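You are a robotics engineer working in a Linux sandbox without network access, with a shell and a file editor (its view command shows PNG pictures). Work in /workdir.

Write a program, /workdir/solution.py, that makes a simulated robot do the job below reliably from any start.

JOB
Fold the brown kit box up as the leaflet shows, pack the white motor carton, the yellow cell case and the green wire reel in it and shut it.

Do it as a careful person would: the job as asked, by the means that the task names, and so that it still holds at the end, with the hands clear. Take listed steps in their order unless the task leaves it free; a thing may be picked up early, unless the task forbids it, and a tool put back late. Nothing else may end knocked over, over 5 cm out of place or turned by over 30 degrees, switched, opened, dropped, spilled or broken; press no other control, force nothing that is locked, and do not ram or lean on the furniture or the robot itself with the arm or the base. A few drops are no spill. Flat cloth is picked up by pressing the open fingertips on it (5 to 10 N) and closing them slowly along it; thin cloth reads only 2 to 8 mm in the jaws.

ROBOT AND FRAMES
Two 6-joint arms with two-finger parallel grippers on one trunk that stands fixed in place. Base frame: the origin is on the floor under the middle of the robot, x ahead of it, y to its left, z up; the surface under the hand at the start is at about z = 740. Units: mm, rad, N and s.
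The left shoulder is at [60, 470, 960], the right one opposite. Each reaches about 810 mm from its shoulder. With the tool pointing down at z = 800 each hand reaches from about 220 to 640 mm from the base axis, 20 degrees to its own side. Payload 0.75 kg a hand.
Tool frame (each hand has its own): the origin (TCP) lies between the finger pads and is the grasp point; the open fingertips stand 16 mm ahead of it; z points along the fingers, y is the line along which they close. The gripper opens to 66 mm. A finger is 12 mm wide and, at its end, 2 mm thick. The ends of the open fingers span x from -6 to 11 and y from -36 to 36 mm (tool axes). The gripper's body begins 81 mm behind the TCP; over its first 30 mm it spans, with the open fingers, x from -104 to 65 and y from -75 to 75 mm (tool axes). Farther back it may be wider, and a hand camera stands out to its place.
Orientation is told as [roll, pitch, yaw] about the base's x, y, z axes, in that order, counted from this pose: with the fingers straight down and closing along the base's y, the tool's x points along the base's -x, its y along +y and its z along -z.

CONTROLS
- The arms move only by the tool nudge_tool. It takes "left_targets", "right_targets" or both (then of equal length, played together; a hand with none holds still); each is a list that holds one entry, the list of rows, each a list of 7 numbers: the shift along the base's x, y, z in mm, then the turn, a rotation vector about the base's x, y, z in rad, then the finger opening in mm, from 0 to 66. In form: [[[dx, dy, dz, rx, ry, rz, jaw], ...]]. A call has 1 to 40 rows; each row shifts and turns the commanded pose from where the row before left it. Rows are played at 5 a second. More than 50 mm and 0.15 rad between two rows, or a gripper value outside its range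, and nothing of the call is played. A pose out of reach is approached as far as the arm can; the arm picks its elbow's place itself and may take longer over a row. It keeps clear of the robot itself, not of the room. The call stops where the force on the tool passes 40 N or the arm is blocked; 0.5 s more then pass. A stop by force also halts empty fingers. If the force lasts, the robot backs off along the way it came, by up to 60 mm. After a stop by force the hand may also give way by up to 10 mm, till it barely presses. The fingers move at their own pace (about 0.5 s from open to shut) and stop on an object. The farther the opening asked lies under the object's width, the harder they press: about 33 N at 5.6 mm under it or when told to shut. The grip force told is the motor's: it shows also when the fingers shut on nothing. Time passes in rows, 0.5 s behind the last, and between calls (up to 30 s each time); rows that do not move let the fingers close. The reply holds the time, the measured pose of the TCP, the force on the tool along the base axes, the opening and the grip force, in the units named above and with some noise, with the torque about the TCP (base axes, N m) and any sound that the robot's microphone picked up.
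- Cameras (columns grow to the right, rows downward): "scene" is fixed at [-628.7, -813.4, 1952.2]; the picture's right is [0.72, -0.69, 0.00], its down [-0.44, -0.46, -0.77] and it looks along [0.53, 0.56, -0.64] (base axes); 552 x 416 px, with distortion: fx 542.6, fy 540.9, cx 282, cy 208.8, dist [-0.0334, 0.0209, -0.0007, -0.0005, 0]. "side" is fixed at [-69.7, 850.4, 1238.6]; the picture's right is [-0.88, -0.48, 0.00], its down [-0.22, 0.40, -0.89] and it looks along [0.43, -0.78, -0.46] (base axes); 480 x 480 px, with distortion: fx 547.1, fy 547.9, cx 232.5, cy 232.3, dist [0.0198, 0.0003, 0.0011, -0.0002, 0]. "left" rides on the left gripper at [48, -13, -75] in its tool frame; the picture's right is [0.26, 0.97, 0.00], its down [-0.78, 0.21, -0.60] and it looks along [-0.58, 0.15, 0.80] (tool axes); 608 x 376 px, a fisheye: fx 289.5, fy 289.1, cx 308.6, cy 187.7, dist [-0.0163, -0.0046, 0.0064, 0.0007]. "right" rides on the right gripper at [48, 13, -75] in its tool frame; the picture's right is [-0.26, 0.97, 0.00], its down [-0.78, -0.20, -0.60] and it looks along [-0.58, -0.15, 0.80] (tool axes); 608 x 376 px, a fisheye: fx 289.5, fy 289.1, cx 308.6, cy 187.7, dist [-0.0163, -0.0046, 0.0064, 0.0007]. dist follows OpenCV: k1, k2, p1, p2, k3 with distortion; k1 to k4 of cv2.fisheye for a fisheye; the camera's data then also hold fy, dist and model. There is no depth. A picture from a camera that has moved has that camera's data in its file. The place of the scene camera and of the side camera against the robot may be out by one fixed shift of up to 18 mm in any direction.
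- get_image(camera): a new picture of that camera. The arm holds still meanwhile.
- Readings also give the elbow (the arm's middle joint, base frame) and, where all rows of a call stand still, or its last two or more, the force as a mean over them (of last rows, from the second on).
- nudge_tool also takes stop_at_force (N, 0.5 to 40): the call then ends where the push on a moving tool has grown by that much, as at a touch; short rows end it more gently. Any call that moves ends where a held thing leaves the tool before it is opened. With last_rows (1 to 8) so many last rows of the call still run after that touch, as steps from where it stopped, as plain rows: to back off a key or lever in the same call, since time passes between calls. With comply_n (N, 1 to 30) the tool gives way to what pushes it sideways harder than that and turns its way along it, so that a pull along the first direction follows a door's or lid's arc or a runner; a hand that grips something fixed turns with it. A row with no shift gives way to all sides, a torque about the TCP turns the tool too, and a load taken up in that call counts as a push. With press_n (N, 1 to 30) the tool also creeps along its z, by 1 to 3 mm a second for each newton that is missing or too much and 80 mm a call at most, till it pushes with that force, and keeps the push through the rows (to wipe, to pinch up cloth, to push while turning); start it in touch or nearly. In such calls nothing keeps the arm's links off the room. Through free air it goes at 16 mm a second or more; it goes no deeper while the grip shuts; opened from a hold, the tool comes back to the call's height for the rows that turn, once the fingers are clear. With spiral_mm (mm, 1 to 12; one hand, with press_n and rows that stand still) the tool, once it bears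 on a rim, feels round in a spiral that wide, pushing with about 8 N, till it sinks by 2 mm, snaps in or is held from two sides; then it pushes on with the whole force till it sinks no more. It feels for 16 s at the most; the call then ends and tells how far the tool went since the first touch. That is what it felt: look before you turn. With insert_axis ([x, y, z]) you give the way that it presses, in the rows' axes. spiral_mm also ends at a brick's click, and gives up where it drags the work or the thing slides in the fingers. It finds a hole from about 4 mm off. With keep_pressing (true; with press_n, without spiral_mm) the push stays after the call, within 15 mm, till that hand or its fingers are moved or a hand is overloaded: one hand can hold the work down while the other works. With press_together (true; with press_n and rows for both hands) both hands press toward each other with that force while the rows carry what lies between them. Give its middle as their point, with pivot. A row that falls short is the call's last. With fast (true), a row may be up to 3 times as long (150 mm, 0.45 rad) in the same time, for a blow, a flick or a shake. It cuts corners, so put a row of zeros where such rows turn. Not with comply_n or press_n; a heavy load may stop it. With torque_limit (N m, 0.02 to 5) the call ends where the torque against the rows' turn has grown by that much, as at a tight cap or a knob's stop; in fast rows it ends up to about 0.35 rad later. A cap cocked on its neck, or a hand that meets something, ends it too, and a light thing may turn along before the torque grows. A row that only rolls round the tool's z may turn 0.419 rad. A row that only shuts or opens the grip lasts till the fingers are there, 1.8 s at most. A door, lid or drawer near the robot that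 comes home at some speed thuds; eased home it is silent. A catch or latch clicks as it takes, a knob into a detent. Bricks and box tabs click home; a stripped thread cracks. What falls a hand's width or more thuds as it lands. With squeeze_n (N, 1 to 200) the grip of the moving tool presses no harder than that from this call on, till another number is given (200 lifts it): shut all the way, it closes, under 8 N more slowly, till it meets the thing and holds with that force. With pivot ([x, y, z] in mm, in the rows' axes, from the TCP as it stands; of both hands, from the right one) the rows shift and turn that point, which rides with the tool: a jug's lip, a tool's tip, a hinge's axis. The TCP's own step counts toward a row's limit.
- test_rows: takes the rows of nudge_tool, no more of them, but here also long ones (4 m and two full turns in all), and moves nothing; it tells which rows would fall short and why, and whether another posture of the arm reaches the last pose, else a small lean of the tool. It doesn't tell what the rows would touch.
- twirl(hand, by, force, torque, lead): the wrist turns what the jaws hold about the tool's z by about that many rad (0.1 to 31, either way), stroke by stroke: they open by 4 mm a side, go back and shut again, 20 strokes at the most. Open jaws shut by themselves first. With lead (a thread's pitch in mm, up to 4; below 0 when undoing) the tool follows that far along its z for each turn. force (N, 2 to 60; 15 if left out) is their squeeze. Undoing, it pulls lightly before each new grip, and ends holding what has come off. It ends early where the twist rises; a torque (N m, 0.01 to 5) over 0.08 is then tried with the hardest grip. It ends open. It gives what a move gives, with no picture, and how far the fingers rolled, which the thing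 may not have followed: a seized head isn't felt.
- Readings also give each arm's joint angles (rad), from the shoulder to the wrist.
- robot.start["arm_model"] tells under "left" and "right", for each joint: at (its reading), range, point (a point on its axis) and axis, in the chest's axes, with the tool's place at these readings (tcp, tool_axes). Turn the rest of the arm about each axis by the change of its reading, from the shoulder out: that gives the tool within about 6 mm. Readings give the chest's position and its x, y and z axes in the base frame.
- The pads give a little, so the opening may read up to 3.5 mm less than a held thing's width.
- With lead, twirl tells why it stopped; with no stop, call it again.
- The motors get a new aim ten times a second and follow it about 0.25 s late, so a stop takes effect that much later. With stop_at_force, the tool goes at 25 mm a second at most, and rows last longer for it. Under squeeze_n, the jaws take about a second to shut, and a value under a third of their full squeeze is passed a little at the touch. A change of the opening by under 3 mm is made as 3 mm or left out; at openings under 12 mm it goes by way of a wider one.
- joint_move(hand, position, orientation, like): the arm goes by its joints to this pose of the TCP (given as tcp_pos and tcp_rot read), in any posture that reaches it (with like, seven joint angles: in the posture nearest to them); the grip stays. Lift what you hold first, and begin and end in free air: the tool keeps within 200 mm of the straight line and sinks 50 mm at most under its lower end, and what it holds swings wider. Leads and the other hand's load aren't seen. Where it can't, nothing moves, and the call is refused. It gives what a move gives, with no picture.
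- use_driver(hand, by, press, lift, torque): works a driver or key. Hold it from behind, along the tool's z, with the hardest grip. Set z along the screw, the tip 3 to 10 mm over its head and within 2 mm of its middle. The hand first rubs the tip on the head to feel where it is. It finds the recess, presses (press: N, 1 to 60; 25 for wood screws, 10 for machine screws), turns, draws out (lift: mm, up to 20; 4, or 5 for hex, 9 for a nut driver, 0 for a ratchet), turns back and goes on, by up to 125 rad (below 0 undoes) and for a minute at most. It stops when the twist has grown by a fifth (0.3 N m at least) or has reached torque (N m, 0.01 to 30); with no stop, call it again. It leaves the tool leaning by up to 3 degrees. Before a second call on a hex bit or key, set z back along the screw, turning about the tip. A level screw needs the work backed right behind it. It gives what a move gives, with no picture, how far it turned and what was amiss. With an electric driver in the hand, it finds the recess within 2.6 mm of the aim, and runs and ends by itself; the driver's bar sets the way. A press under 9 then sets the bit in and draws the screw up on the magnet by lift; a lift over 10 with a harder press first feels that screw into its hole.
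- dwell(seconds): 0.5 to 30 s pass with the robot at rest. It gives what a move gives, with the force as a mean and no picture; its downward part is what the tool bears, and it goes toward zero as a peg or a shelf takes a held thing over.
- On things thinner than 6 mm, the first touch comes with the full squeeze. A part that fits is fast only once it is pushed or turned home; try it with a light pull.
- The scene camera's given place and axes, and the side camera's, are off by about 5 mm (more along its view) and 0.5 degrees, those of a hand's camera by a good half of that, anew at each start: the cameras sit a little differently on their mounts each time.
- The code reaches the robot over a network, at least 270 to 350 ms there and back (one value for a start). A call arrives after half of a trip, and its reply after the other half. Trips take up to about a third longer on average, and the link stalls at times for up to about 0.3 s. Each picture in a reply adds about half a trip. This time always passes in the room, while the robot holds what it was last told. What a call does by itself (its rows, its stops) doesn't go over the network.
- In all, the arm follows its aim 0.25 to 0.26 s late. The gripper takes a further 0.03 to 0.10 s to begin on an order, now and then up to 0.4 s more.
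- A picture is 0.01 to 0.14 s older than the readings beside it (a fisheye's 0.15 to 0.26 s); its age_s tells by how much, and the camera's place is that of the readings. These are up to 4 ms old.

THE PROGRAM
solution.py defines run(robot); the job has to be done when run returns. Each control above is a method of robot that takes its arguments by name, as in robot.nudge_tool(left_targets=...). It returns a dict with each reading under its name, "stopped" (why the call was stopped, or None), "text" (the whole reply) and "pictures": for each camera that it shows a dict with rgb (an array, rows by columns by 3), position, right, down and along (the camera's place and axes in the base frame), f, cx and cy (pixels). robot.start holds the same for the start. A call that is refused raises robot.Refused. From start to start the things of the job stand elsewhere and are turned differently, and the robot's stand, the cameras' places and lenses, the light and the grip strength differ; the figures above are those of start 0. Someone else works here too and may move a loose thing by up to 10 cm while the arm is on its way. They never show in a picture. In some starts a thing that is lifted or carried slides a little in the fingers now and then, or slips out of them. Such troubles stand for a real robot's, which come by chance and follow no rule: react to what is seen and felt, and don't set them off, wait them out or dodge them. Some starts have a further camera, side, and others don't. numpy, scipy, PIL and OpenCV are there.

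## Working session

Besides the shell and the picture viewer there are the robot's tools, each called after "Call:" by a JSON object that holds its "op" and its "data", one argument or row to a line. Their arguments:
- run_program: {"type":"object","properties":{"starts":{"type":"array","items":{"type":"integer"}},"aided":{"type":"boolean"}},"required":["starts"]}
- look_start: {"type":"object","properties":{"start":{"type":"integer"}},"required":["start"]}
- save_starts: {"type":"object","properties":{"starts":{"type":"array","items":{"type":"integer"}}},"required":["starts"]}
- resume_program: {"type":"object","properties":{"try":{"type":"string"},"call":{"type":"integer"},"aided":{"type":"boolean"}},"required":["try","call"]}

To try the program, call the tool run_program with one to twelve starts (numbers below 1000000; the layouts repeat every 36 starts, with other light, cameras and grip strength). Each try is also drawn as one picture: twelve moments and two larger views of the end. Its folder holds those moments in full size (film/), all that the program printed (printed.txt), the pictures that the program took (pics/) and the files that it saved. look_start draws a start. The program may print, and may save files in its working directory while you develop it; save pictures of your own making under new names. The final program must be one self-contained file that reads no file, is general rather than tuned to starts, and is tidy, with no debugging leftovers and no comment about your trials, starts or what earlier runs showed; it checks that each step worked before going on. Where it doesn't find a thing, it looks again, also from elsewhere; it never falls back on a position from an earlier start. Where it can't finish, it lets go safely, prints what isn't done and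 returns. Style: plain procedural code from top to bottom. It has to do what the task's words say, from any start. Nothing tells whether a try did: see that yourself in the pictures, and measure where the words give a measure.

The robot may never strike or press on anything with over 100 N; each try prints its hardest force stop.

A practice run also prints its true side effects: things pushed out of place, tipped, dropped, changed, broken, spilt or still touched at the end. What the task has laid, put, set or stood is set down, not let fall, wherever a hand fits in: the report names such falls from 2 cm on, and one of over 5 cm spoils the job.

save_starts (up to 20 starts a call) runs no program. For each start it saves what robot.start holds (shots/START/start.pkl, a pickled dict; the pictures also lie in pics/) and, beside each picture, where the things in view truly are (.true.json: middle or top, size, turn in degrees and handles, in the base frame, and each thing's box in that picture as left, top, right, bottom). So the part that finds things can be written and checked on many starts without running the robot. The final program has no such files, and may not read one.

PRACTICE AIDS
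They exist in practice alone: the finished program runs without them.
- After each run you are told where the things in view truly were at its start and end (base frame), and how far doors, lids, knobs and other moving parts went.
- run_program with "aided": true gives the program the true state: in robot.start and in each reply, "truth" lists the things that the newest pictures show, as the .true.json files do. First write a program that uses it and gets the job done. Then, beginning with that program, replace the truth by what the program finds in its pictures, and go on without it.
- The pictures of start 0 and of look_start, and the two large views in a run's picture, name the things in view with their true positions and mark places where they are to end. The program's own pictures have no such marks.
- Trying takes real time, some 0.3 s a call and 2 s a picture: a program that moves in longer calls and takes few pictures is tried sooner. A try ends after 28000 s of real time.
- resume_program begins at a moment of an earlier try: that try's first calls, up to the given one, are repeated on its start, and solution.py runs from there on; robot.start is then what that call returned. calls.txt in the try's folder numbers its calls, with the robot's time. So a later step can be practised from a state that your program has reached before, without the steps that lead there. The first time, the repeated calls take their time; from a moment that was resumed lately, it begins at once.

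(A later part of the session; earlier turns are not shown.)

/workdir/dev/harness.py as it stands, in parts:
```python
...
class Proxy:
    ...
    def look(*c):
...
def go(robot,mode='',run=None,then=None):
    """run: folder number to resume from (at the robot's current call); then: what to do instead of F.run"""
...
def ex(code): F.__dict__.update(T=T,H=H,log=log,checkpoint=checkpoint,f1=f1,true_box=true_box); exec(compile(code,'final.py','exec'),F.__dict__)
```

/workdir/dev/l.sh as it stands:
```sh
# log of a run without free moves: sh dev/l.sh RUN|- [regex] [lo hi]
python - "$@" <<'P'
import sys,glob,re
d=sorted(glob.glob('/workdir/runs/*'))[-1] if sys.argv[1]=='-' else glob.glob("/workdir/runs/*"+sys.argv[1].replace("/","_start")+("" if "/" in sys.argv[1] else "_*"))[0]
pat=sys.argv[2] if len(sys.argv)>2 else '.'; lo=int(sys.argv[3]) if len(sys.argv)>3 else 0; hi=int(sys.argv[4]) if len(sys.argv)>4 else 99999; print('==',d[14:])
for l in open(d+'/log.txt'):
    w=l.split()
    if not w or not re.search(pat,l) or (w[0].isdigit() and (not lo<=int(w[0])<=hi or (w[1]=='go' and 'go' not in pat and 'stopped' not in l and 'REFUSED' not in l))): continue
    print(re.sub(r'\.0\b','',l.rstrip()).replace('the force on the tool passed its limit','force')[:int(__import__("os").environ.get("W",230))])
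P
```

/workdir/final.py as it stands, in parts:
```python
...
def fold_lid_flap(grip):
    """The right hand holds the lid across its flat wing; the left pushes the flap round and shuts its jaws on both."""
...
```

```bash
cd /workdir; for s in 12 33 24 19 7 0; do W=130 sh dev/l.sh 129/$s "fold_lid_flap:120[0-9]|pinch_wing|fold_lid_flap:121[01]" | grep -v "go " | sed -n '1p;3,5p'; done
cat > solution.py <<'E'
import sys; sys.path.insert(0,'/workdir/dev')
import harness
harness.angles=lambda b,t=None:' '.join(f"{n}={b[n]:.0f}"+(f"/{t[n]:.0f}" if t else '') for n in ('back','lid','wing+','wing-','flap'))
def run(robot): harness.go(robot,'',('129',430),lambda: harness.ex('''
H['cam']='scene'
H['split']=3
fold_lid_flap(13)
H['split']=0
look('back','flap')
'''))
E
```

```text
== 129_start12
434 pinch_wing:1178 r [-71.5 185.6 138.5] d[-1.5 -0.8 1.4] r[-0.4 -0.3 0.2] F[0 -0 -0] g1.8
438 fold_lid_flap:1207 l [1.4 203 163.3] d[1.4 9.4 2.7] r[0.4 0.4 -0.7] F[8 -2 1] g11.7
441 fold_lid_flap:1210 l [-0.2 220.9 218.8] d[-0.2 3.6 -10.1] r[-0.3 -0.8 -0.2] F[7 -4 -2] g65.8
== 129_start33
479 pinch_wing:1178 r [-70.4 189.6 138.7] d[-0.4 -0.3 3.4] r[-0.6 -0.2 0.1] F[-1 -1 -0] g2.1
483 fold_lid_flap:1207 l [0.5 205.3 161.1] d[0.5 7.2 2.6] r[0.2 0.3 -0.7] F[11 -3 1] g14.7
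486 fold_lid_flap:1210 l [-0.3 227 223.7] d[-0.3 2.5 -2.1] r[-0.3 -0 -0.3] F[10 -6 -1] g65.9
== 129_start24
451 pinch_wing:1178 r [-69.7 185 139.8] d[0.3 -0.2 1.6] r[-0.5 -0.4 0.1] F[1 1 0] g1.8
455 fold_lid_flap:1207 l [-1.9 198.1 172.4] d[-1.9 5.9 10.6] r[-0.1 1.2 -1] F[7 -4 -0] g13.2 stopped in row 36 (left hand): the he
457 fold_lid_flap:1207 l [-0.8 198.1 169.4] d[-0.8 5.9 7.6] r[0.1 0.8 -0.7] F[1 2 7] g13.2 | r [-71.3 185.2 136.8] d[-1.3 0.1 -1.4
== 129_start19
436 pinch_wing:1178 r [-69.9 182 143.2] d[0.1 -1 3.8] r[-0.6 -0.6 0.2] F[-0 -1 0] g1.9
440 fold_lid_flap:1207 l [-1.6 191.1 170.6] d[-1.6 1.4 7.5] r[0.1 0.8 0] F[11 -5 3] g12.4
443 fold_lid_flap:1210 l [-0.1 212.3 234.7] d[-0.1 0.6 2.8] r[-0.2 0.4 0.1] F[11 -5 -1] g66
== 129_start7
461 pinch_wing:1178 r [-70.3 187.2 141] d[-0.3 -1.1 4.6] r[-0.4 -0.3 -0] F[-0 -1 0] g1.8
465 fold_lid_flap:1207 l [-1.1 199 166.3] d[-1.1 2.7 6.6] r[0 1.1 -0] F[-2 2 1] g12.5 stopped in row 34 (left hand): the held thin
467 fold_lid_flap:1207 l [-0.2 200.5 162.2] d[-0.2 4.3 2.5] r[-0.4 0.1 -1] F[-0 2 4] g12.3 | r [-69.6 188 136] d[0.4 -0.3 -0.4] r[
== 129_start0
440 pinch_wing:1178 r [-71.2 188.6 135.8] d[-1.2 -1.6 0.6] r[-0.1 -0.5 -0] F[0 -0 -1] g1.9
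444 fold_lid_flap:1207 l [-1.4 200.9 163.5] d[-1.4 2.3 5.1] r[-0 0.7 -0.2] F[-1 1 1] g12.1 stopped in row 34 (left hand): the held
446 fold_lid_flap:1207 l [-0.4 201.5 160.9] d[-0.4 2.9 2.6] r[0 0.3 -0.4] F[-2 3 4] g12.1 | r [-70.5 189.2 135.9] d[-0.5 -1.1 0.8]
```

Call:
{"op": "resume_program", "data": {
  "try": "129_start12",
  "call": 430,
  "aided": true
}}

```text
start 12: the program ran to its end; ended at 906 s after 71 calls; force stops 0; side effects: none; picture: runs/130_start12/film.png
truly, at the start (base frame, mm): brown kit box middle [484.0, 14.0, 741.0], turned 177.0 degrees; white motor carton middle [549.0, 335.0, 755.0], turned 42.0 degrees; brown kit box inside top [484.0, 13.0, 743.0], turned 177.0 degrees; yellow cell case middle [427.0, -408.0, 751.0], turned 103.0 degrees; green wire reel middle [350.0, 328.0, 754.0], turned -59.0 degrees; brown kit box right front ear middle [380.0, 137.0, 741.0], turned to -0.0 degrees (shut 90.0, open 0.0); brown kit box inner wall middle [494.0, 186.0, 741.0], turned to 0.0 degrees (shut 90.0, open 0.0); brown kit box wall top middle [492.0, 158.0, 741.0], turned to -0.0 degrees (shut 90.0, open 0.0); brown kit box front wall middle [491.0, 130.0, 741.0], turned to -0.0 degrees (shut 90.0, open 0.0); brown kit box right back ear middle [367.0, -95.0, 741.0], turned to 0.0 degrees (shut 90.0, open 0.0); brown kit box right lid wing middle [371.0, -211.0, 741.0], turned to 0.0 degrees (shut 90.0, open 0.0); brown kit box right side middle [373.0, 20.0, 741.0], turned to 0.0 degrees (shut 90.0, open 0.0); brown kit box back wall middle [478.0, -102.0, 741.0], turned to -0.0 degrees (shut 90.0, open 0.0); brown kit box left front ear middle [602.0, 126.0, 741.0], turned to -0.0 degrees (shut 90.0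, open 0.0); brown kit box lid middle [472.0, -213.0, 741.0], turned to 0.0 degrees (shut 90.0, open 0.0); brown kit box lid flap middle [467.0, -319.0, 741.0], turned to 0.0 degrees (shut 90.0, open 0.0)
truly, at the end (base frame, mm): brown kit box middle [459.0, -48.0, 741.0], turned 111.0 degrees; white motor carton middle [555.0, 367.0, 755.0], turned 0.0 degrees; brown kit box inside top [458.0, -49.0, 743.0], turned 111.0 degrees; yellow cell case middle [427.0, -408.0, 751.0], turned 103.0 degrees; green wire reel middle [345.0, 367.0, 754.0], turned -59.0 degrees; brown kit box left lid wing middle [324.0, -208.0, 844.0], turned to 1.0 degrees (shut 90.0, open 0.0); brown kit box lid flap middle [234.0, -135.0, 929.0], turned to 12.4 degrees (shut 90.0, open 0.0); brown kit box lid middle [289.0, -113.0, 841.0], turned to 16.3 degrees (shut 90.0, open 0.0); brown kit box left back ear middle [397.0, -135.0, 765.0], turned to 88.0 degrees (shut 90.0, open 0.0); brown kit box left side middle [490.0, -129.0, 766.0], turned to 91.5 degrees (shut 90.0, open 0.0); brown kit box back wall middle [355.0, -88.0, 756.0], turned to 37.2 degrees (shut 90.0, open 0.0); brown kit box right lid wing middle [270.0, -27.0, 854.0], turned to 73.2 degrees (shut 90.0, open 0.0); brown kit box right back ear middle [355.0, -26.0, 766.0], turned to 87.5 degrees (shut 90.0, open 0.0); brown kit box right side middle [429.0, 32.0, 766.0], turned to 90.9 degrees (shut 90.0, open 0.0); brown kit box left front ear middle [562.0, -70.0, 765.0], turned to 89.6 degrees (shut 90.0, open 0.0); brown kit box wall top middle [542.0, -17.0, 791.0], turned to 86.9 degrees (shut 90.0, open 0.0)
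truly, parts that move: brown kit box right front ear turns from 90 (shut) to 0 (open) degrees: -0 at the start, -73.6 to 154.5 on the way, 89.6 at the end; brown kit box inner wall turns from 90 (shut) to 0 (open) degrees: 0 at the start, 0 to 140.2 on the way, 92.2 at the end; brown kit box wall top turns from 90 (shut) to 0 (open) degrees: -0 at the start, -0.1 to 90.4 on the way, 86.9 at the end; brown kit box front wall turns from 90 (shut) to 0 (open) degrees: -0 at the start, -9.4 to 90.7 on the way, 89.4 at the end; brown kit box right back ear turns from 90 (shut) to 0 (open) degrees: 0 at the start, -73.5 to 154 on the way, 87.5 at the end; brown kit box right lid wing turns from 90 (shut) to 0 (open) degrees: 0 at the start, 0 to 129.4 on the way, 73.2 at the end; brown kit box right side turns from 90 (shut) to 0 (open) degrees: 0 at the start, 0 to 159.4 on the way, 90.9 at the end; brown kit box back wall turns from 90 (shut) to 0 (open) degrees: -0 at the start, -2.2 to 44.1 on the way, 37.2 at the end
```

```bash
cd /workdir; ls; cat solution.py; W=170 sh dev/l.sh 130/12 "." 430 600 | head -80
```

```text
cache
dev
final.py
geo.py
good_121.py
m.png
m2.png
pics
runs
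shots
solution.py
src
start0
summ.py
import sys; sys.path.insert(0,'/workdir/dev')
import harness
harness.angles=lambda b,t=None:' '.join(f"{n}={b[n]:.0f}"+(f"/{t[n]:.0f}" if t else '') for n in ('back','lid','wing+','wing-','flap'))
def run(robot): harness.go(robot,'',('129',430),lambda: harness.ex('''
H['cam']='scene'
H['split']=3
fold_lid_flap(13)
H['split']=0
look('back','flap')
'''))
== 130_start12
test says every row is in reach
434 pinch_wing:1178 r [-116 197 128.2] d[-46 10.5 -8.9] r[-5.4 -0.5 0.2] F[-3 -5 -6] g65.8
      row 3 [417.2 -21.6 121.7] back=40 lid=15 wing+=73 wing-=0 flap=1
436 pinch_wing:1178 r [-71.1 197.2 127.4] d[-1.1 10.8 -9.7] r[-5.3 -0.3 0.2] F[-2 -5 -7] g65.8
      row 6 [417.2 -21.6 121.7] back=40 lid=15 wing+=73 wing-=0 flap=1
438 pinch_wing:1178 r [-70.1 187.1 137.6] d[-0.1 0.7 0.6] r[-0.3 -0.5 0.1] F[1 3 -5] g34.8
      row 9 [417.2 -21.6 121.7] back=40 lid=15 wing+=73 wing-=0 flap=1
440 pinch_wing:1178 r [-69.9 186.8 138.4] d[0.1 0.3 1.3] r[-0.6 -0.5 0.1] F[-1 -0 -0] g1.8
      row 12 [418.1 -21.2 121.7] back=43 lid=17 wing+=73 wing-=0 flap=1
442 pinch_wing:1178 r [-69.9 186.8 138.4] d[0.1 0.3 1.3] r[-0.6 -0.5 0.1] F[-1 -0 -0] g1.8
      row 15 [418.1 -21.3 121.6] back=43 lid=17 wing+=73 wing-=0 flap=1
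447 fold_lid_flap:1207 l [-0.2 241.5 202.9] d[-0.2 47.9 42.3] r[0.2 0.2 0.1] F[-13 9 -0] g0
      row 3 [418.2 -21.5 121.5] back=43 lid=16 wing+=73 wing-=0 flap=1
449 fold_lid_flap:1207 l [1.5 235.2 206.9] d[1.5 41.6 46.3] r[0.4 0.2 -0.1] F[-12 9 -2] g0
      row 6 [418.7 -22.7 121.1] back=44 lid=16 wing+=73 wing-=0 flap=3
451 fold_lid_flap:1207 l [1.3 232.5 209.3] d[1.3 38.9 48.7] r[0.2 0.2 -0.8] F[-15 10 -1] g13.4
      row 9 [422.1 -24.6 119.9] back=44 lid=17 wing+=73 wing-=0 flap=9
453 fold_lid_flap:1207 l [2.9 230.9 208.6] d[2.9 37.3 48] r[0.5 0.2 -1] F[-14 12 -0] g27.5
      row 12 [425.6 -28.1 118.4] back=44 lid=18 wing+=73 wing-=0 flap=15
455 fold_lid_flap:1207 l [2.6 226 206.4] d[2.6 32.4 45.7] r[0.2 0.7 -1.3] F[-10 12 1] g42
      row 15 [428.2 -30.5 118] back=44 lid=18 wing+=73 wing-=0 flap=29
457 fold_lid_flap:1207 l [2 222.9 202.2] d[2 29.3 41.6] r[0.3 1.2 -1.9] F[-10 12 3] g41.8
      row 18 [431.3 -33.1 117.1] back=44 lid=18 wing+=73 wing-=0 flap=31
459 fold_lid_flap:1207 l [2.1 219.4 185.6] d[2.1 25.8 25] r[0.4 1 -1.9] F[1 7 5] g41.8
      row 21 [445.6 -41.7 113.3] back=42 lid=19 wing+=73 wing-=0 flap=28
461 fold_lid_flap:1207 l [1.8 212.5 175] d[1.8 18.9 14.4] r[0.1 1 -2] F[-1 10 9] g38.5
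      row 24 [458.7 -50.4 110.2] back=38 lid=21 wing+=73 wing-=1 flap=27
463 fold_lid_flap:1207 l [1.8 209.4 176.2] d[1.8 15.8 15.6] r[0.4 1.1 -2.2] F[-9 14 2] g34.8
      row 27 [459.9 -52.1 109.6] back=38 lid=22 wing+=73 wing-=1 flap=26
465 fold_lid_flap:1207 l [1.3 204.6 167] d[1.3 11 6.4] r[0.4 0.7 -1.1] F[8 1 3] g21.6
      row 30 [462.7 -53.1 109.3] back=36 lid=23 wing+=73 wing-=2 flap=27
467 fold_lid_flap:1207 l [1 202.3 163.7] d[1 8.7 3.1] r[0.3 0.7 -0.5] F[7 -1 2] g11.4
      row 33 [462.2 -51.9 109.6] back=36 lid=23 wing+=73 wing-=2 flap=21
469 fold_lid_flap:1207 l [1.1 202.3 162.5] d[1.1 8.7 1.9] r[0.2 0.6 -0.5] F[9 -0 2] g11.4
      row 36 [461.8 -51.9 109.6] back=36 lid=23 wing+=73 wing-=2 flap=21
473 fold_lid_flap:1210 l [1.2 201.7 162.1] d[1.2 -15.6 -66.8] r[-0.1 0.1 -0.9] F[-11 10 -4] g25.1
      row 3 [461.8 -55.7 108.1] back=39 lid=20 wing+=73 wing-=3 flap=24
475 fold_lid_flap:1210 l [2.3 202.5 163.1] d[2.3 -14.8 -65.8] r[0.4 0 -1.5] F[-12 13 -4] g47.1
      row 6 [470.5 -65.4 103.8] back=42 lid=17 wing+=73 wing-=7 flap=20
477 fold_lid_flap:1210 l [3.6 202.6 162.7] d[3.6 -14.7 -66.2] r[-0.2 -0.7 -2.3] F[-3 7 -9] g64.7
      row 9 [474.8 -72.1 100.8] back=43 lid=16 wing+=73 wing-=11 flap=17
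479 fold_lid_flap:1210 l [5.5 202.2 164.9] d[5.5 -15.1 -64] r[-0 -1.2 -1.4] F[-1 4 -11] g64.7
      row 12 [474.3 -71.3 100.9] back=43 lid=16 wing+=73 wing-=11 flap=17
481 fold_lid_flap:1210 l [3.7 218.2 207.8] d[3.7 1 -21.1] r[0.2 -0.5 -0.5] F[0 3 -7] g65.3
      row 15 [464.7 -62.2 105.8] back=43 lid=17 wing+=73 wing-=4 flap=31
483 fold_lid_flap:1210 l [1.4 217 225.8] d[1.4 -0.2 -3.1] r[-0.4 -0.1 0.2] F[10 -5 -2] g66
      row 16 [462 -48.2 111] back=32 lid=24 wing+=73 wing-=1 flap=12
486 fold_lid_flap:1212 r [-70.7 184.1 144.1] d[77.3 -2.3 7.1] r[-1.5 -0.2 0.2] F[-1 1 -1] g55.9
      row 3 [459 -48.3 110.9] back=37 lid=16 wing+=73 wing-=1 flap=12
488 fold_lid_flap:1212 r [-148.4 186.9 137.9] d[-0.4 0.5 0.8] r[-0.2 -0.4 -0.2] F[3 6 3] g55.9
      row 6 [459 -48.3 110.9] back=37 lid=16 wing+=73 wing-=1 flap=12
491 fold_lid_flap:1214 l [2.2 217.3 300] d[2.2 0.1 1.1] r[-0.3 0 -0.2] F[1 1 -4] g66
493 fold_lid_flap:1214 r [-149.6 187.4 207.3] d[-1.6 1 0.2] r[-0.3 -0.3 -0] F[2 1 -5] g55.9
501 LOOK ('back', 'flap') [459 -48.3 110.9] err [2.2 3.2 0.2] back=37/37 lid=17/16 wing+=71/73 wing-=1/1 flap=94/12
wall 350 t 904.4
```

```bash
cd /workdir; wc -l src/*; grep -n "^def " src/*.py | awk -F: '{print $1":"$2":"$3}' | head -150
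```

```text
  146 src/p1_head.py
  168 src/p2_move.py
  292 src/p3_see.py
   58 src/p4_find.py
  192 src/p5_look.py
  371 src/p6_fold.py
  211 src/p7_pack.py
  119 src/p8_run.py
 1557 total
src/p1_head.py:37:def turn(axis, degrees)
src/p1_head.py:43:def rotation(vector)
src/p1_head.py:47:def rotvec(matrix)
src/p1_head.py:51:def unit(v)
src/p1_head.py:55:def heading(degrees)
src/p1_head.py:59:def wrapped(degrees)
src/p1_head.py:63:def lean(toward, tilt, roll=0)
src/p1_head.py:68:def between(keys, steps)
src/p1_head.py:75:def shoulder(hand)
src/p1_head.py:79:def chain(hand, q)
src/p1_head.py:94:def forward(hand, q)
src/p1_head.py:98:def inverse(hand, tcp, axes, like=None)
src/p1_head.py:117:def joint_torques(hand, q, force, at)
src/p1_head.py:123:def weight(hand, q)
src/p1_head.py:132:def comfortable(hand, tip, axes)
src/p1_head.py:138:def eased(hand, tip, axes, pitch=1.09)
src/p2_move.py:4:def call(control, **arguments)
src/p2_move.py:12:def real(hand)
src/p2_move.py:16:def joints(hand)
src/p2_move.py:20:def gap(hand)
src/p2_move.py:24:def tip_pose(hand, q)
src/p2_move.py:30:def aim(hand)
src/p2_move.py:34:def reset_command(hand)
src/p2_move.py:40:def take_over(mirror)
src/p2_move.py:48:def command_row(hand, tip, axes, jaw, push=(0, 0, 0), at=TIP)
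src/p2_move.py:72:def has_eased_off()
src/p2_move.py:77:def follow(paths, **options)
src/p2_move.py:104:def straight(start, end, jaw, twist=0.1)
src/p2_move.py:111:def swing(hand, start, end, jaw)
src/p2_move.py:124:def correct_command(hand, before)
src/p2_move.py:136:def travel(goals, height=845)
src/p2_move.py:152:def lift(hand, rise=60, jaw=None)
src/p2_move.py:159:def watching(hand, spot, toward, tilt, distance, roll=0)
src/p2_move.py:166:def take_picture(hand)
src/p3_see.py:4:def cut_blank()
src/p3_see.py:33:def edge_marks()
src/p3_see.py:48:def panel_map()
src/p3_see.py:61:def placed(box)
src/p3_see.py:72:def world(point)
src/p3_see.py:76:def turned(axes)
src/p3_see.py:80:def local(point, box=BOX)
src/p3_see.py:86:def nominal_mount(hand)
src/p3_see.py:93:def camera_pose(hand, q, calibration)
src/p3_see.py:100:def project(view, points)
src/p3_see.py:108:def sample(image, pixels)
src/p3_see.py:114:def table_points(xs, ys, z=TABLE)
src/p3_see.py:118:def make_view(hand, picture)
src/p3_see.py:129:def filtered(view)
src/p3_see.py:157:def visible_marks(view, box)
src/p3_see.py:184:def mark_pixels(view, frames, keep, spots)
src/p3_see.py:189:def edge_search(view, box, reach)
src/p3_see.py:219:def fit_box(views, box, spread, reaches=(12, 6, 3))
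src/p3_see.py:258:def blank_guesses(views)
src/p3_see.py:287:def blank_in_view(view, box)
src/p4_find.py:7:def likeness(view, name)
src/p4_find.py:19:def item_score(view, like, name, pose, floor)
src/p4_find.py:37:def find_item(view, name, near=(450, 0), within=620, floor=TABLE)
src/p5_look.py:4:def both_pictures(spots, toward, tilt, distance)
src/p5_look.py:9:def survey()
src/p5_look.py:24:def fingertip_pixels(view, calibration)
src/p5_look.py:31:def fingertips_seen(view)
src/p5_look.py:42:def apparent_pose(view, calibration, place)
src/p5_look.py:50:def solve_calibration(views)
src/p5_look.py:79:def calibrate()
src/p5_look.py:106:def post(hand, toward=90)
src/p5_look.py:111:def poses_between(start, goal, step=6)
src/p5_look.py:118:def match_score(views, box, name)
src/p5_look.py:135:def likely_folds(views, box, name)
src/p5_look.py:153:def locate(views)
src/p5_look.py:166:def look(*changed)
src/p5_look.py:186:def glance(hand)
src/p6_fold.py:20:def pose(tip, axes, jaw, push=(0, 0, 0), at=TIP)
src/p6_fold.py:25:def fingertips(hand)
src/p6_fold.py:30:def lies_at(goal, within)
src/p6_fold.py:36:def drag_blank(goal)
src/p6_fold.py:64:def pin(hand, spot, leaning, force, level=3)
src/p6_fold.py:72:def start_flap(name)
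src/p6_fold.py:104:def overbend(angle)
src/p6_fold.py:109:def bend_flap(name, peak, attempt)
src/p6_fold.py:147:def fold_ear(name, peak)
src/p6_fold.py:171:def astride(inside, z, tilt, apart, inward=0, down=0, jaw=None)
src/p6_fold.py:179:def pinch_wall(z)
src/p6_fold.py:185:def press_tabs(y)
src/p6_fold.py:214:def roll_front()
src/p6_fold.py:252:def on_lid(back, lid, along, outside=0)
src/p6_fold.py:258:def tipped(point, angle)
src/p6_fold.py:263:def on_wall(grip, z=22, jaw=0, angle=0)
src/p6_fold.py:269:def take_wall(grip, squeeze)
src/p6_fold.py:278:def leave_wall(grip)
src/p6_fold.py:282:def raise_lid()
src/p6_fold.py:303:def at_lid(point, axes, jaw)
src/p6_fold.py:309:def on_wing(name, along, slant, angle, radius, jaw)
src/p6_fold.py:316:def pinch_wing(name, along, slant, angle, radius)
src/p6_fold.py:327:def fold_wing(name, grip, peak)
src/p6_fold.py:341:def fold_lid_flap(grip)
src/p6_fold.py:361:def slide_tray(goal)
src/p7_pack.py:4:def spot_item(views, name)
src/p7_pack.py:12:def search_item(name)
src/p7_pack.py:21:def grasp_plan(name, hand, place, goal, headings)
src/p7_pack.py:37:def carry(name, goal, headings)
src/p7_pack.py:74:def in_the_way(place)
src/p7_pack.py:83:def free_spot(name, views)
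src/p7_pack.py:101:def clear_the_way(views)
src/p7_pack.py:111:def unpacked()
src/p7_pack.py:126:def pack()
src/p7_pack.py:148:def lower_lid()
src/p7_pack.py:179:def tuck_flap()
src/p7_pack.py:198:def press_shut()
src/p8_run.py:4:def let_go()
src/p8_run.py:17:def work(what, done, step, changed=(), tries=3)
src/p8_run.py:32:def bring_to(place, within=10)
src/p8_run.py:42:def fold(place, what, done, step, changed, tries=4)
src/p8_run.py:47:def fold_flap(place, name, angle, least)
src/p8_run.py:60:def fold_tray()
src/p8_run.py:71:def fold_lid()
src/p8_run.py:85:def shut()
src/p8_run.py:107:def run(robot)
```

```bash
cd /workdir; cat src/p6_fold.py
```

```text
# ---------------------------------------------------------------- folding

WORK = {'x': 408.0, 'y': 64.0, 'yaw': 180.0}        # where the side walls and the lid are raised
FRONT_WORK = {'x': 432.0, 'y': 42.0, 'yaw': 180.0}  # where the ears are folded and the front wall is rolled
LID_WORK = {'x': 420.0, 'y': -20.0, 'yaw': 122.0}   # where the raised lid's flap and wings are folded
TRAY = {'x': 454.0, 'y': 15.0, 'yaw': 90.0}         # where the tray is packed and shut, its lid toward the robot

# For each flap: the hand that bends it and its lean, a point of its crease, its outward heading, its length, and
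# the place and the lean of the other hand, which holds the blank down.
FLAPS = {'side+': ('right', (-90, 4), (86.5, 56), 0, 49, (-60, -20), (90, 36, -50)),
         'side-': ('left', (90, 8), (-86.5, -66), 180, 49, (54, 10), (-90, 34, -45)),
         'inner': ('left', (180, 3), (0, -147.4), -90, 45.6, (0, 25), (-90, 35, -82))}

# The grips on the tray's walls: the hand, its place and its lean, and the wall's thickness.
GRIPS = {'upright': ('left', (50, -88), (180, 4), 10), 'front': ('left', (50, -88), (180, 26), 10),
         'side+': ('left', (86.5, -30), (-90, 20), 3), 'side-': ('right', (-86.5, -30), (-90, 20), 3)}


def pose(tip, axes, jaw, push=(0, 0, 0), at=TIP):
    """A pose of a path, given in the box frame."""
    return world(tip), turned(axes), jaw, turned(np.array(push, float)), at


def fingertips(hand):
    """Where they are, in the box frame."""
    return local(tip_pose(hand, joints(hand))[0])


def lies_at(goal, within):
    """Whether the box lies within so many mm of a place; a degree of yaw counts as 3.6 mm."""
    errors = BOX['x'] - goal['x'], BOX['y'] - goal['y'], 3.6 * wrapped(BOX['yaw'] - goal['yaw'])
    return np.abs(errors).max() < within


def drag_blank(goal):
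    """Slides the blank to a place under the shut fingertips of both hands."""
    def finger(hand, spot, z, force=0, drag=(0, 0, 0)):
        leant = eased(hand, world([*spot, z]), lean(-80 * SIDE[hand], 10, 90 * SIDE[hand]))
        return (*leant, 0, force * (0.55 * np.array(drag) - [0, 0, 1]))

    def awkward(hand, spot):
        """Prefers the middle of the bottom or of the lid, over the table and within easy reach."""
        tip = world([*spot, 0])
        far = np.hypot(*(tip - shoulder(hand))[:2])
        return abs(spot[0]) + abs(spot[1] - 87 + 122 * SIDE[hand]) + 5 * max(0, 330 - tip[0]) + 3 * max(0, far - 590)

    spots = {hand: min(((x, y) for x in range(-60, 61, 15) for y in ys), key=lambda spot: awkward(hand, spot))
             for hand, ys in (('left', (-35, -65, -115) if BOX['side+'] < 40 else (-25,)), ('right', (150, 180, 210)))}
    for hand in SIDE:
        travel({hand: finger(hand, spots[hand], 25)})
    follow({hand: [finger(hand, spots[hand], *key) for key in ((14,), (7,), (3, 3), (3, 7), (3, 7))] for hand in SIDE},
           squeeze_n=200)
    paths = {hand: [] for hand in SIDE}
    for place in poses_between(dict(BOX), goal):
        before = {hand: world([*spots[hand], 3]) for hand in SIDE}
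        BOX.update(place)
        for hand in SIDE:
            paths[hand].append(finger(hand, spots[hand], 3, 7, unit(world([*spots[hand], 3]) - before[hand])))
    follow({hand: paths[hand] + paths[hand][-1:] * 2 + [finger(hand, spots[hand], z) for z in (3, 12, 40, 70)]
            for hand in SIDE})


def pin(hand, spot, leaning, force, level=3):
    """Holds the box down with shut fingertips, on a face that lies so high."""
    axes = eased(hand, world([*spot, level]), turned(lean(*leaning)))[1]
    keys = (11, 0), (4, 0), (0, 0), (0, 4), (0, 8), (0, force), (0, force)
    travel({hand: (world([*spot, level + 22]), axes, 0)})
    follow({hand: [(world([*spot, level + z]), axes, 0, (0, 0, -push)) for z, push in keys]}, squeeze_n=200)


def start_flap(name):
    """Breaks the crease of a flat flap: one pad pushes on its edge, then the hand pinches it and rolls inward."""
    hand, leaning, crease, outward, length, held, _ = FLAPS[name]
    frame, apart, most = turn('z', outward), length + 16, 36 if name == 'inner' else 24
    to_holder = unit(np.r_[held - length * heading(outward) - crease, 0])

    def at(roll, clear=0, rise=0, inward=0, down=0, jaw=16):
        """The inner fingertip 16 mm inside the crease and the outer one at the edge, the lower one on its ground."""
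        rolled = frame @ turn('y', -roll)
        half, axes = rolled @ [apart / 2, 0, 0], rolled @ frame.T @ lean(*leaning)
        z = max(3, -apart * heading(roll)[1]) + 5 * heading(leaning[1])[1] + rise
        return pose(np.r_[crease, z] + frame @ [clear - 16, 0, 0] + half, axes, min(length + jaw, 66),
                    inward * to_holder - [0, 0, down], TIP + axes.T @ half * np.clip(-roll / 2 - 1.3, -1, 1))

    travel({hand: at(-6, 0, 105)})
    glance(hand)
    travel({hand: at(-6, 9, 25)})
    follow({hand: [at(-6, 9, rise, 0, down) for rise, down in ((14, 0), (8, 0), (3, 0), (0, 3), (0, 6), (0, 8))]
            + [at(-6, clear, 0, 3, 8) for clear in (7, 5, 3, 1, 0)]
            + [at(-6, 0, 0, inward, 8) for inward in (4, 5.5, 7, 8, 8)]}, squeeze_n=200)
    if (fingertips(hand) - local(aim(hand)[0]))[:2] @ heading(outward) > 5:
        raise Trouble(f'a finger is caught short of the {name} panel')
    follow({hand: [at(roll, 0, 0, 7.5, down) for roll, down in ((-4.5, 8), (-3, 9), (-2, 11))]
            + [at(-1.2, 0, 0, 7.5, 14, jaw) for jaw in (16, 1, 1, 1, 1)]
            + [at(roll, 0, 0, 7.5, 14, 1) for roll in np.r_[0:most:1.5, most, most]]}, squeeze_n=14)
    if LINK['reply'][real(hand) + '_gripper_force'] < 4:
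        raise Trouble(f'the {name} panel slipped from the fingers')
    BOX[name] = 13
    follow({hand: [at(most * (1 + 2 * share) / 3, 0, 0, 7.5 * share, 14 * share, 1) for share in (0.8, 0.5, 0.2, 0)]
            + [at(most / 3, clear, rise, 0, 0, 22) for clear, rise in ((0, 1), (0, 1), (3, 3), (8, 8), (10, 22))]})


def overbend(angle):
    """How far a crease has to be bent to come to rest at this angle."""
    return angle / 0.6 + 12


def bend_flap(name, peak, attempt):
    """One pad bends a flap over to the peak angle, while the other hand holds the blank."""
    hand, leaning, crease, outward, length, _, _ = FLAPS[name]
    frame, origin = turn('z', outward), np.r_[crease, 1.5]
    rolled = frame @ turn('y', 6)
    axes = rolled @ frame.T @ lean(*leaning)

    def at(angle, clear=0, share=1, rise=0):
        """The outer pad on the flap at this angle, or clear outside it, with a share of the force that it takes."""
        (c, s), arm, apart = heading(angle), length - 8, np.interp(angle, [40, 95], [60, 18])
        if angle < 90:
            x, z = length * c + 1.5 * s, max(length * s - 1.5 * c - 8, -1)
            push = [-share * np.interp(angle, [30, 70], [9, 3.5]), 0, 0]
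        else:
            x, z = arm * c + 1.5 * s, arm * s - 1.5 * c
            force = share * ((1.25 * angle + 22) / arm + (length > 45) * np.interp(angle, [125, 145], [0, 8]))
            push = [-force * s, 0, force * c]
        half = rolled @ [apart / 2, 0, 0]
        return pose(origin + frame @ [x + clear, 0, z + 5 * heading(leaning[1])[1] + rise] - half, axes, apart,
                    frame @ push, TIP + axes.T @ half)

    pin(OTHER[hand], *FLAPS[name][5:], 20)
    if BOX[name] < 20 + 20 * (attempt % 2):
        start_flap(name)
    first, angles = BOX[name], np.r_[12:36:3, 36:130:6, 130:peak:2, peak, peak]
    travel({hand: at(first, 10, 0, 25)}, TABLE + (30 if first == 13 else 105))
    approach = ((10, 0, 14), (10, 0, 6), (9, 0, 1), (6, 0, 0), (3, 0, 0), (0, 0.1, 0), (0, 0.3, 0))
    bend = [at(angle, 0, min(1, 0.3 + (angle - first) / 16)) for angle in angles if first < angle <= peak]
    follow({hand: [at(first, *key) for key in approach] + bend}, squeeze_n=200)
    call('dwell', seconds=2)
    BOX[name] = 0.6 * (peak - 12)
    BOX.update({ear: -38 for ear in PANELS if PANELS[ear][0] == name})
    back = 95 if peak > 130 else 0.6 * peak
    follow({hand: [at(angle, 0, (angle - back) / (peak - back)) for angle in np.linspace(peak, back, 9)[1:]]
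            + [at(back, clear, 0, rise) for clear, rise in ((6, 0), (10, 2), (11, 12), (11, 30), (11, 55))]})
    lift(OTHER[hand], 70)


def fold_ear(name, peak):
    """Pinches an ear of an upright side wall from above and turns it in."""
    sx, sy = 1 if name[-1] == '+' else -1, -1 if name.startswith('front') else 1
    hand, radius = ('left', 42) if sy < 0 else ('right', 39)
    pin(OTHER[hand], (0, 225 if sy < 0 else -165), (100 * sy, 10, 90 * sy), 8)

    def at(angle, jaw, z=30):
        tip = np.array([86.5 * sx, 88 * sy, 0]) + turn('z', angle * sx * sy) @ [0, sy * radius, z]
        return (*eased(hand, world(tip), turned(lean((90 + max(angle, -10)) * sx * sy, 0))), jaw)

    found, first = np.clip(BOX[name], -30, 90), np.clip(BOX[name], -10, 90)
    travel({hand: at(found, 56, 70)})
    follow({hand: [at(found, 56, z) for z in (55, 42, 30, 30)] + [at(first, jaw) for jaw in (50, 30, 0, 0, 0)]},
           squeeze_n=200)
    if not 1 < gap(hand) < 8:
        raise Trouble(f'the {name} panel is not between the fingers')
    follow({hand: [at(angle, 0) for angle in np.r_[np.linspace(first, peak, 24)[1:], peak]]})
    call('dwell', seconds=2)
    BOX[name] = 88
    follow({hand: [at(angle, 0) for angle in np.linspace(peak, 88, 9)[1:]]
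            + [at(88, 24, z) for z in (30, 30, 45, 65, 90)]})
    lift(OTHER[hand])


def astride(inside, z, tilt, apart, inward=0, down=0, jaw=None):
    """The left hand over the front wall: its inner fingertip so far inside the crease, the hand leaning out by tilt."""
    rolled = turn('x', tilt)
    half, axes = rolled @ [0, apart / 2, 0], rolled @ lean(180, 3)
    jaw = apart if jaw is None else jaw
    return pose([-45, inside - 91.5, z] - half, axes, jaw, (0, inward, -down), TIP + axes.T @ half)


def pinch_wall(z):
    """Closes the left fingers on the front wall and its inner wall at this height."""
    closing = (18, 19), (15, 16), (12, 13), *[(8.4, 10)] * 4
    follow({'left': [astride(inside, z, 0, apart, 0, 3, 0) for inside, apart in closing]})


def press_tabs(y):
    """The left hand holds the front wall closed and the right presses on its top. Tells whether the tabs went home."""
    def ridge(z, force=0):
        return world([66, y, z]) + 2 * np.sign(axes[2, 1]) * axes[:, 1], axes, 0, (0, 0, -force)

    axes, home = eased('right', world([66, y, 52]), turned(lean(225, 32, -90)), 1.0)[1], False
    travel({'right': ridge(72)}, 812)
    follow({'right': [ridge(*key) for key in ((66,), (62,), (58,), (56, 4), (55, 8), (54, 12), (53, 16))],
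            'left': [astride(8.4, 19, 0, 10, 0, 3, 0)]}, squeeze_n=8)
    top = fingertips('right')[2]
    try:
        for force in (24, 28, 31, 33):
            if 'click' not in LINK['heard'] and fingertips('right')[2] > 46:
                follow({'right': [ridge(52, force - less) for less in (3, 1, 0)],
                        'left': [astride(8.4, 17, 0, 10, 0, 10, 0)]})
        entered = 'click' in LINK['heard'] or 46 < fingertips('right')[2] < top - 2.8
        follow({'left': [astride(8.4, 17, 0, 10, 0, 0, jaw) for jaw in (0, 12, 12, 15, 15)], 'right': [ridge(52, 24)]})
        if entered:     # the tabs go all the way only once the wall is let go
            follow({'right': [ridge(51, force) for force in (23, 26, 28, 28, 28)]})
            home = True
    except Trouble as why:
        print(f'pressing the tabs home: {why}')
    follow({'right': [ridge(*key) for key in ((53, 12), (55, 4), (60,), (68,), (78,))],
            'left': [astride(8.4, 19, 0, 10, jaw=15)]})
    for hand in SIDE:
        correct_command(hand, joints(hand))
    return home


def roll_front():
    """Raises the front wall, rolls its inner wall over the ears, pinches both and presses the tabs home."""
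    pin('right', *FLAPS['inner'][5:], 20)
    LINK['heard'] = ''
    if BOX['front'] + BOX['inner'] < 22:
        start_flap('inner')
    if BOX['front'] < 30:   # the shut fingers push the wall up from under its edge and open on the way over it
        rise = [(-120, 12, 31, 0, 0, 0), (-109, 2.5, 31, 0, 0, 0), (-105, 2.5, 31, 0, 1, 0), (-98, 6, 33, 0, 3, 0),
                (-90, 22, 35, 0, 3, 0), (-79, 40, 35, 0, 2, 0), (-60, 55, 35, 0, 2, 0), (-38, 63, 35, 0, 1, 0),
                (-30, 67, 35, 30, 1, 0), (-22, 70, 35, 62, 1, 0), (0, 70, 35, 62, 1, 0), (16, 68, 35, 62, 1, 1),
                (31, 62, 35, 55, 2, 2)]
    else:                   # the outer finger sets the wall upright while the inner one stays clear above it
        rise = [(-14, 92, 45, 66, 0, 0), (-8, 80, 45, 66, 0, 0), (12, 80, 45, 66, 1, 0), (28, 80, 45, 66, 3, 0),
                (43, 80, 45, 66, 4, 0), (41, 67, 38, 55, 4, 1)]
    roll = [(35, 54, 30, 44, 2, 4), (34, 44, 22, 39.5, 0, 7), (31, 35, 17, 35, 0, 7), (25, 27, 10, 28, 0, 5),
            (20, 22, 4, 22, 0, 3)]
    travel({'left': astride(*rise[0])})
    BOX.update(front=52, top=39, inner=78)
    follow({'left': [astride(*key) for key in between(rise + roll, 3)]}, squeeze_n=200)
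    pinch_wall(20)
    lift('right', 75)
    for z in (12, 9):       # a weak grip needs the longer lever near the inner wall's edge
        if gap('left') > 13:
            follow({'left': [astride(20, height, 0, 24, 0, 2) for height in np.linspace(20, z, 4)]})
            pinch_wall(z)
            call('dwell', seconds=4)
    if not 5 < gap('left') < 13:
        raise Trouble('the inner wall did not close')
    follow({'left': [astride(8.4, 19, 0, 10, 0, 3, 0)] * 2}, squeeze_n=8)
    for y in fingertips('left')[1] + np.array([1.3, -2.2, -5.5, 4.5]):
        if press_tabs(y) or 'click' in LINK['heard'] and press_tabs(y):
            BOX.update(front=90, top=92, inner=87)
            break
    follow({'left': [astride(8.4, z, 0, 10, jaw=jaw) for z, jaw in ((20, 30), (20, 50), (40, 50), (65, 50), (85, 50))]},
           squeeze_n=200)
    lift('right')


def on_lid(back, lid, along, outside=0):
    """A point so far along the lid and outside it, with the back wall and the lid at these angles."""
    c, s = heading(back + lid)
    return np.r_[0, [91.5, 1.5] + 49.1 * heading(back) + along * np.array([c, s]) + outside * np.array([s, -c])]


def tipped(point, angle):
    """A point of the tray, with the tray tipped about the foot of its front wall."""
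    return turn('x', angle) @ np.add(point, [0, 93, 0]) - [0, 93, 0]


def on_wall(grip, z=22, jaw=0, angle=0):
    """A hand astride a wall of the tray, with the tray tipped by this angle."""
    _, spot, leaning, _ = GRIPS[grip]
    return pose(tipped([*spot, z], angle), turn('x', angle) @ lean(*leaning), jaw)


def take_wall(grip, squeeze):
    hand, _, _, thickness = GRIPS[grip]
    travel({hand: on_wall(grip, 75, 36)})
    keys = (58, 36), (40, 36), (28, 34), (22, 20), *[(22, 0)] * 5
    follow({hand: [on_wall(grip, z, jaw) for z, jaw in keys]}, squeeze_n=squeeze)
    if not 0.4 * thickness < gap(hand) < thickness + 5:
        raise Trouble('the wall is not between the fingers')


def leave_wall(grip):
    follow({GRIPS[grip][0]: [on_wall(grip, z, 28) for z in (22, 22, 22, 40, 60, 85)]}, squeeze_n=200)


def raise_lid():
    """Tips the tray by its front wall so that a finger gets under the lid, and creases back wall and lid upward."""
    def under(angle, back, lid, clear=0):
        tilt = np.interp(angle + back + lid, [30, 80], [45, 35])
        slope = max(angle + back + lid, 114 - tilt)
        edge = tipped(on_lid(back, lid, 213, 1.5), angle)
        return pose(edge + np.r_[-10, (clear + 2) * heading(slope - 90) - 18 * heading(slope)], lean(-105, tilt, 90), 0)

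    take_wall('upright', 22)
    follow({'left': [on_wall('upright', angle=angle) for angle in np.linspace(0, 22, 8)]})
    travel({'right': under(22, -6, -3, 35)}, 900)
    keys = between([(22, -6, -3, 35), (22, -6, -3, 0), (22, 6, 4, 0), (18, 22, 10, 0), (10, 42, 12, 0), (3, 66, 12, 0),
                    (0, 90, 14, 0), (0, 90, 28, 0), (0, 90, 41, 0)], 4)
    follow({'right': [under(*key) for key in keys], 'left': [on_wall('upright', angle=key[0]) for key in keys]})
    call('dwell', seconds=2)
    BOX.update(back=38, lid=15)
    follow({'right': [under(0, *key) for key in between([(90, 41, 0), (72, 30, 0), (52, 18, 0), (44, 16, 45)], 4)]})
    lift('right')
    leave_wall('upright')


def at_lid(point, axes, jaw):
    """A pose given in the raised lid's frame."""
    raised = turn('x', BOX['back'] + BOX['lid'])
    return pose(on_lid(BOX['back'], BOX['lid'], 0) + raised @ point, raised @ axes, jaw)


def on_wing(name, along, slant, angle, radius, jaw):
    """The jaws round a wing that stands at this angle, the fingertips so far along its crease and so far from it."""
    s = 1 if name[-1] == '+' else -1
    folded = turn('y', -s * angle)
    return at_lid([82 * s, along, 0] + folded @ [s * radius, 0, 0], folded @ lean(-90 - s * slant, 90, -90 * s), jaw)


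def pinch_wing(name, along, slant, angle, radius):
    """Closes the right fingers on a wing, coming from beyond its edge, and holds the lid a little higher."""
    travel({'right': on_wing(name, along, slant, angle, 62, 66)}, 1020)
    path = [on_wing(name, along, slant, angle, far, 66) for far in np.linspace(62, radius, 6)]
    BOX['back'] += 5    # pulled the other way, its creases would flatten
    path += [on_wing(name, along, slant, angle, radius, jaw) for jaw in (60, 50, 35, 18, 0, 0, 0, 0, 0)]
    follow({'right': path}, squeeze_n=200)
    if not 1 < gap('right') < 8:
        raise Trouble(f'the {name} panel is not between the fingers')


def fold_wing(name, grip, peak):
    """Pinches a wing of the raised lid and turns it in, while the other hand bears on the front wall."""
    first = np.clip(BOX[name], 0, 70)
    pin('left', (40, -86), (180, 25, -90), 14, 53)
    pinch_wing(name, *grip, first, 20)
    follow({'right': [on_wing(name, *grip, angle, 20, 0) for angle in np.r_[np.linspace(first, peak, 34)[1:], peak]]})
    call('dwell', seconds=2)
    BOX[name] = 75
    follow({'right': [on_wing(name, *grip, angle, 20, 0) for angle in np.linspace(peak, 75, 14)[1:]]
            + [on_wing(name, *grip, 75, radius, 30) for radius in (20, 20, 30, 42, 56)]})
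    for hand in SIDE:
        lift(hand, 70)


def fold_lid_flap(grip):
    """The right hand holds the lid across its flat wing; the left pushes the flap round and shuts its jaws on both."""
    def pushing(keys):
        """In each key the front fingertip stands so far beyond the crease and before the lid."""
        return [at_lid([0, 173 + out, front - jaw / 2], lean(-134, 90, 90), jaw) for out, front, jaw in keys]

    pinch_wing('wing-', 118, 75, 0, -12)
    keys = [(62, -16, 0), (27, -16, 0), (27, -4, 0), (26, 8, 14), (22, 19, 28), (12, 27, 42), (0, 30, 42),
            (-13, 29, 42), (-25, 28, 40), (-30, 29, 34), (-31, 18, 20), *[(-31, grip - 1, grip)] * 2]
    travel({'left': pushing(keys)[0]}, 1020)
    follow({'left': pushing(between(keys, 3))}, squeeze_n=15)
    call('dwell', seconds=2)
    BOX['flap'] = 94
    follow({'left': pushing(between([keys[-1], (-31, 24, 30), (-31, 52, 66), (-20, 52, 66), (40, 52, 66)], 4))},
           squeeze_n=200)
    follow({'right': [on_wing('wing-', 118, 75, 0, radius, 56) for radius in (-12, -12, -12, 10, 40, 66)]})
    for hand in SIDE:
        lift(hand, 70)


def slide_tray(goal):
    """Slides the tray by a wall within reach; by the front wall last, as each squeeze loosens its tabs a little."""
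    grips = [grip for grip in ('side+', 'side-', 'front') if comfortable(GRIPS[grip][0], *on_wall(grip)[:2])]
    grip, path = (grips + ['front'])[0], []
    take_wall(grip, 12)
    for place in poses_between(dict(BOX), goal, 14):
        BOX.update(place)
        path.append(on_wall(grip))
    follow({GRIPS[grip][0]: path + path[-1:]})
    leave_wall(grip)
```

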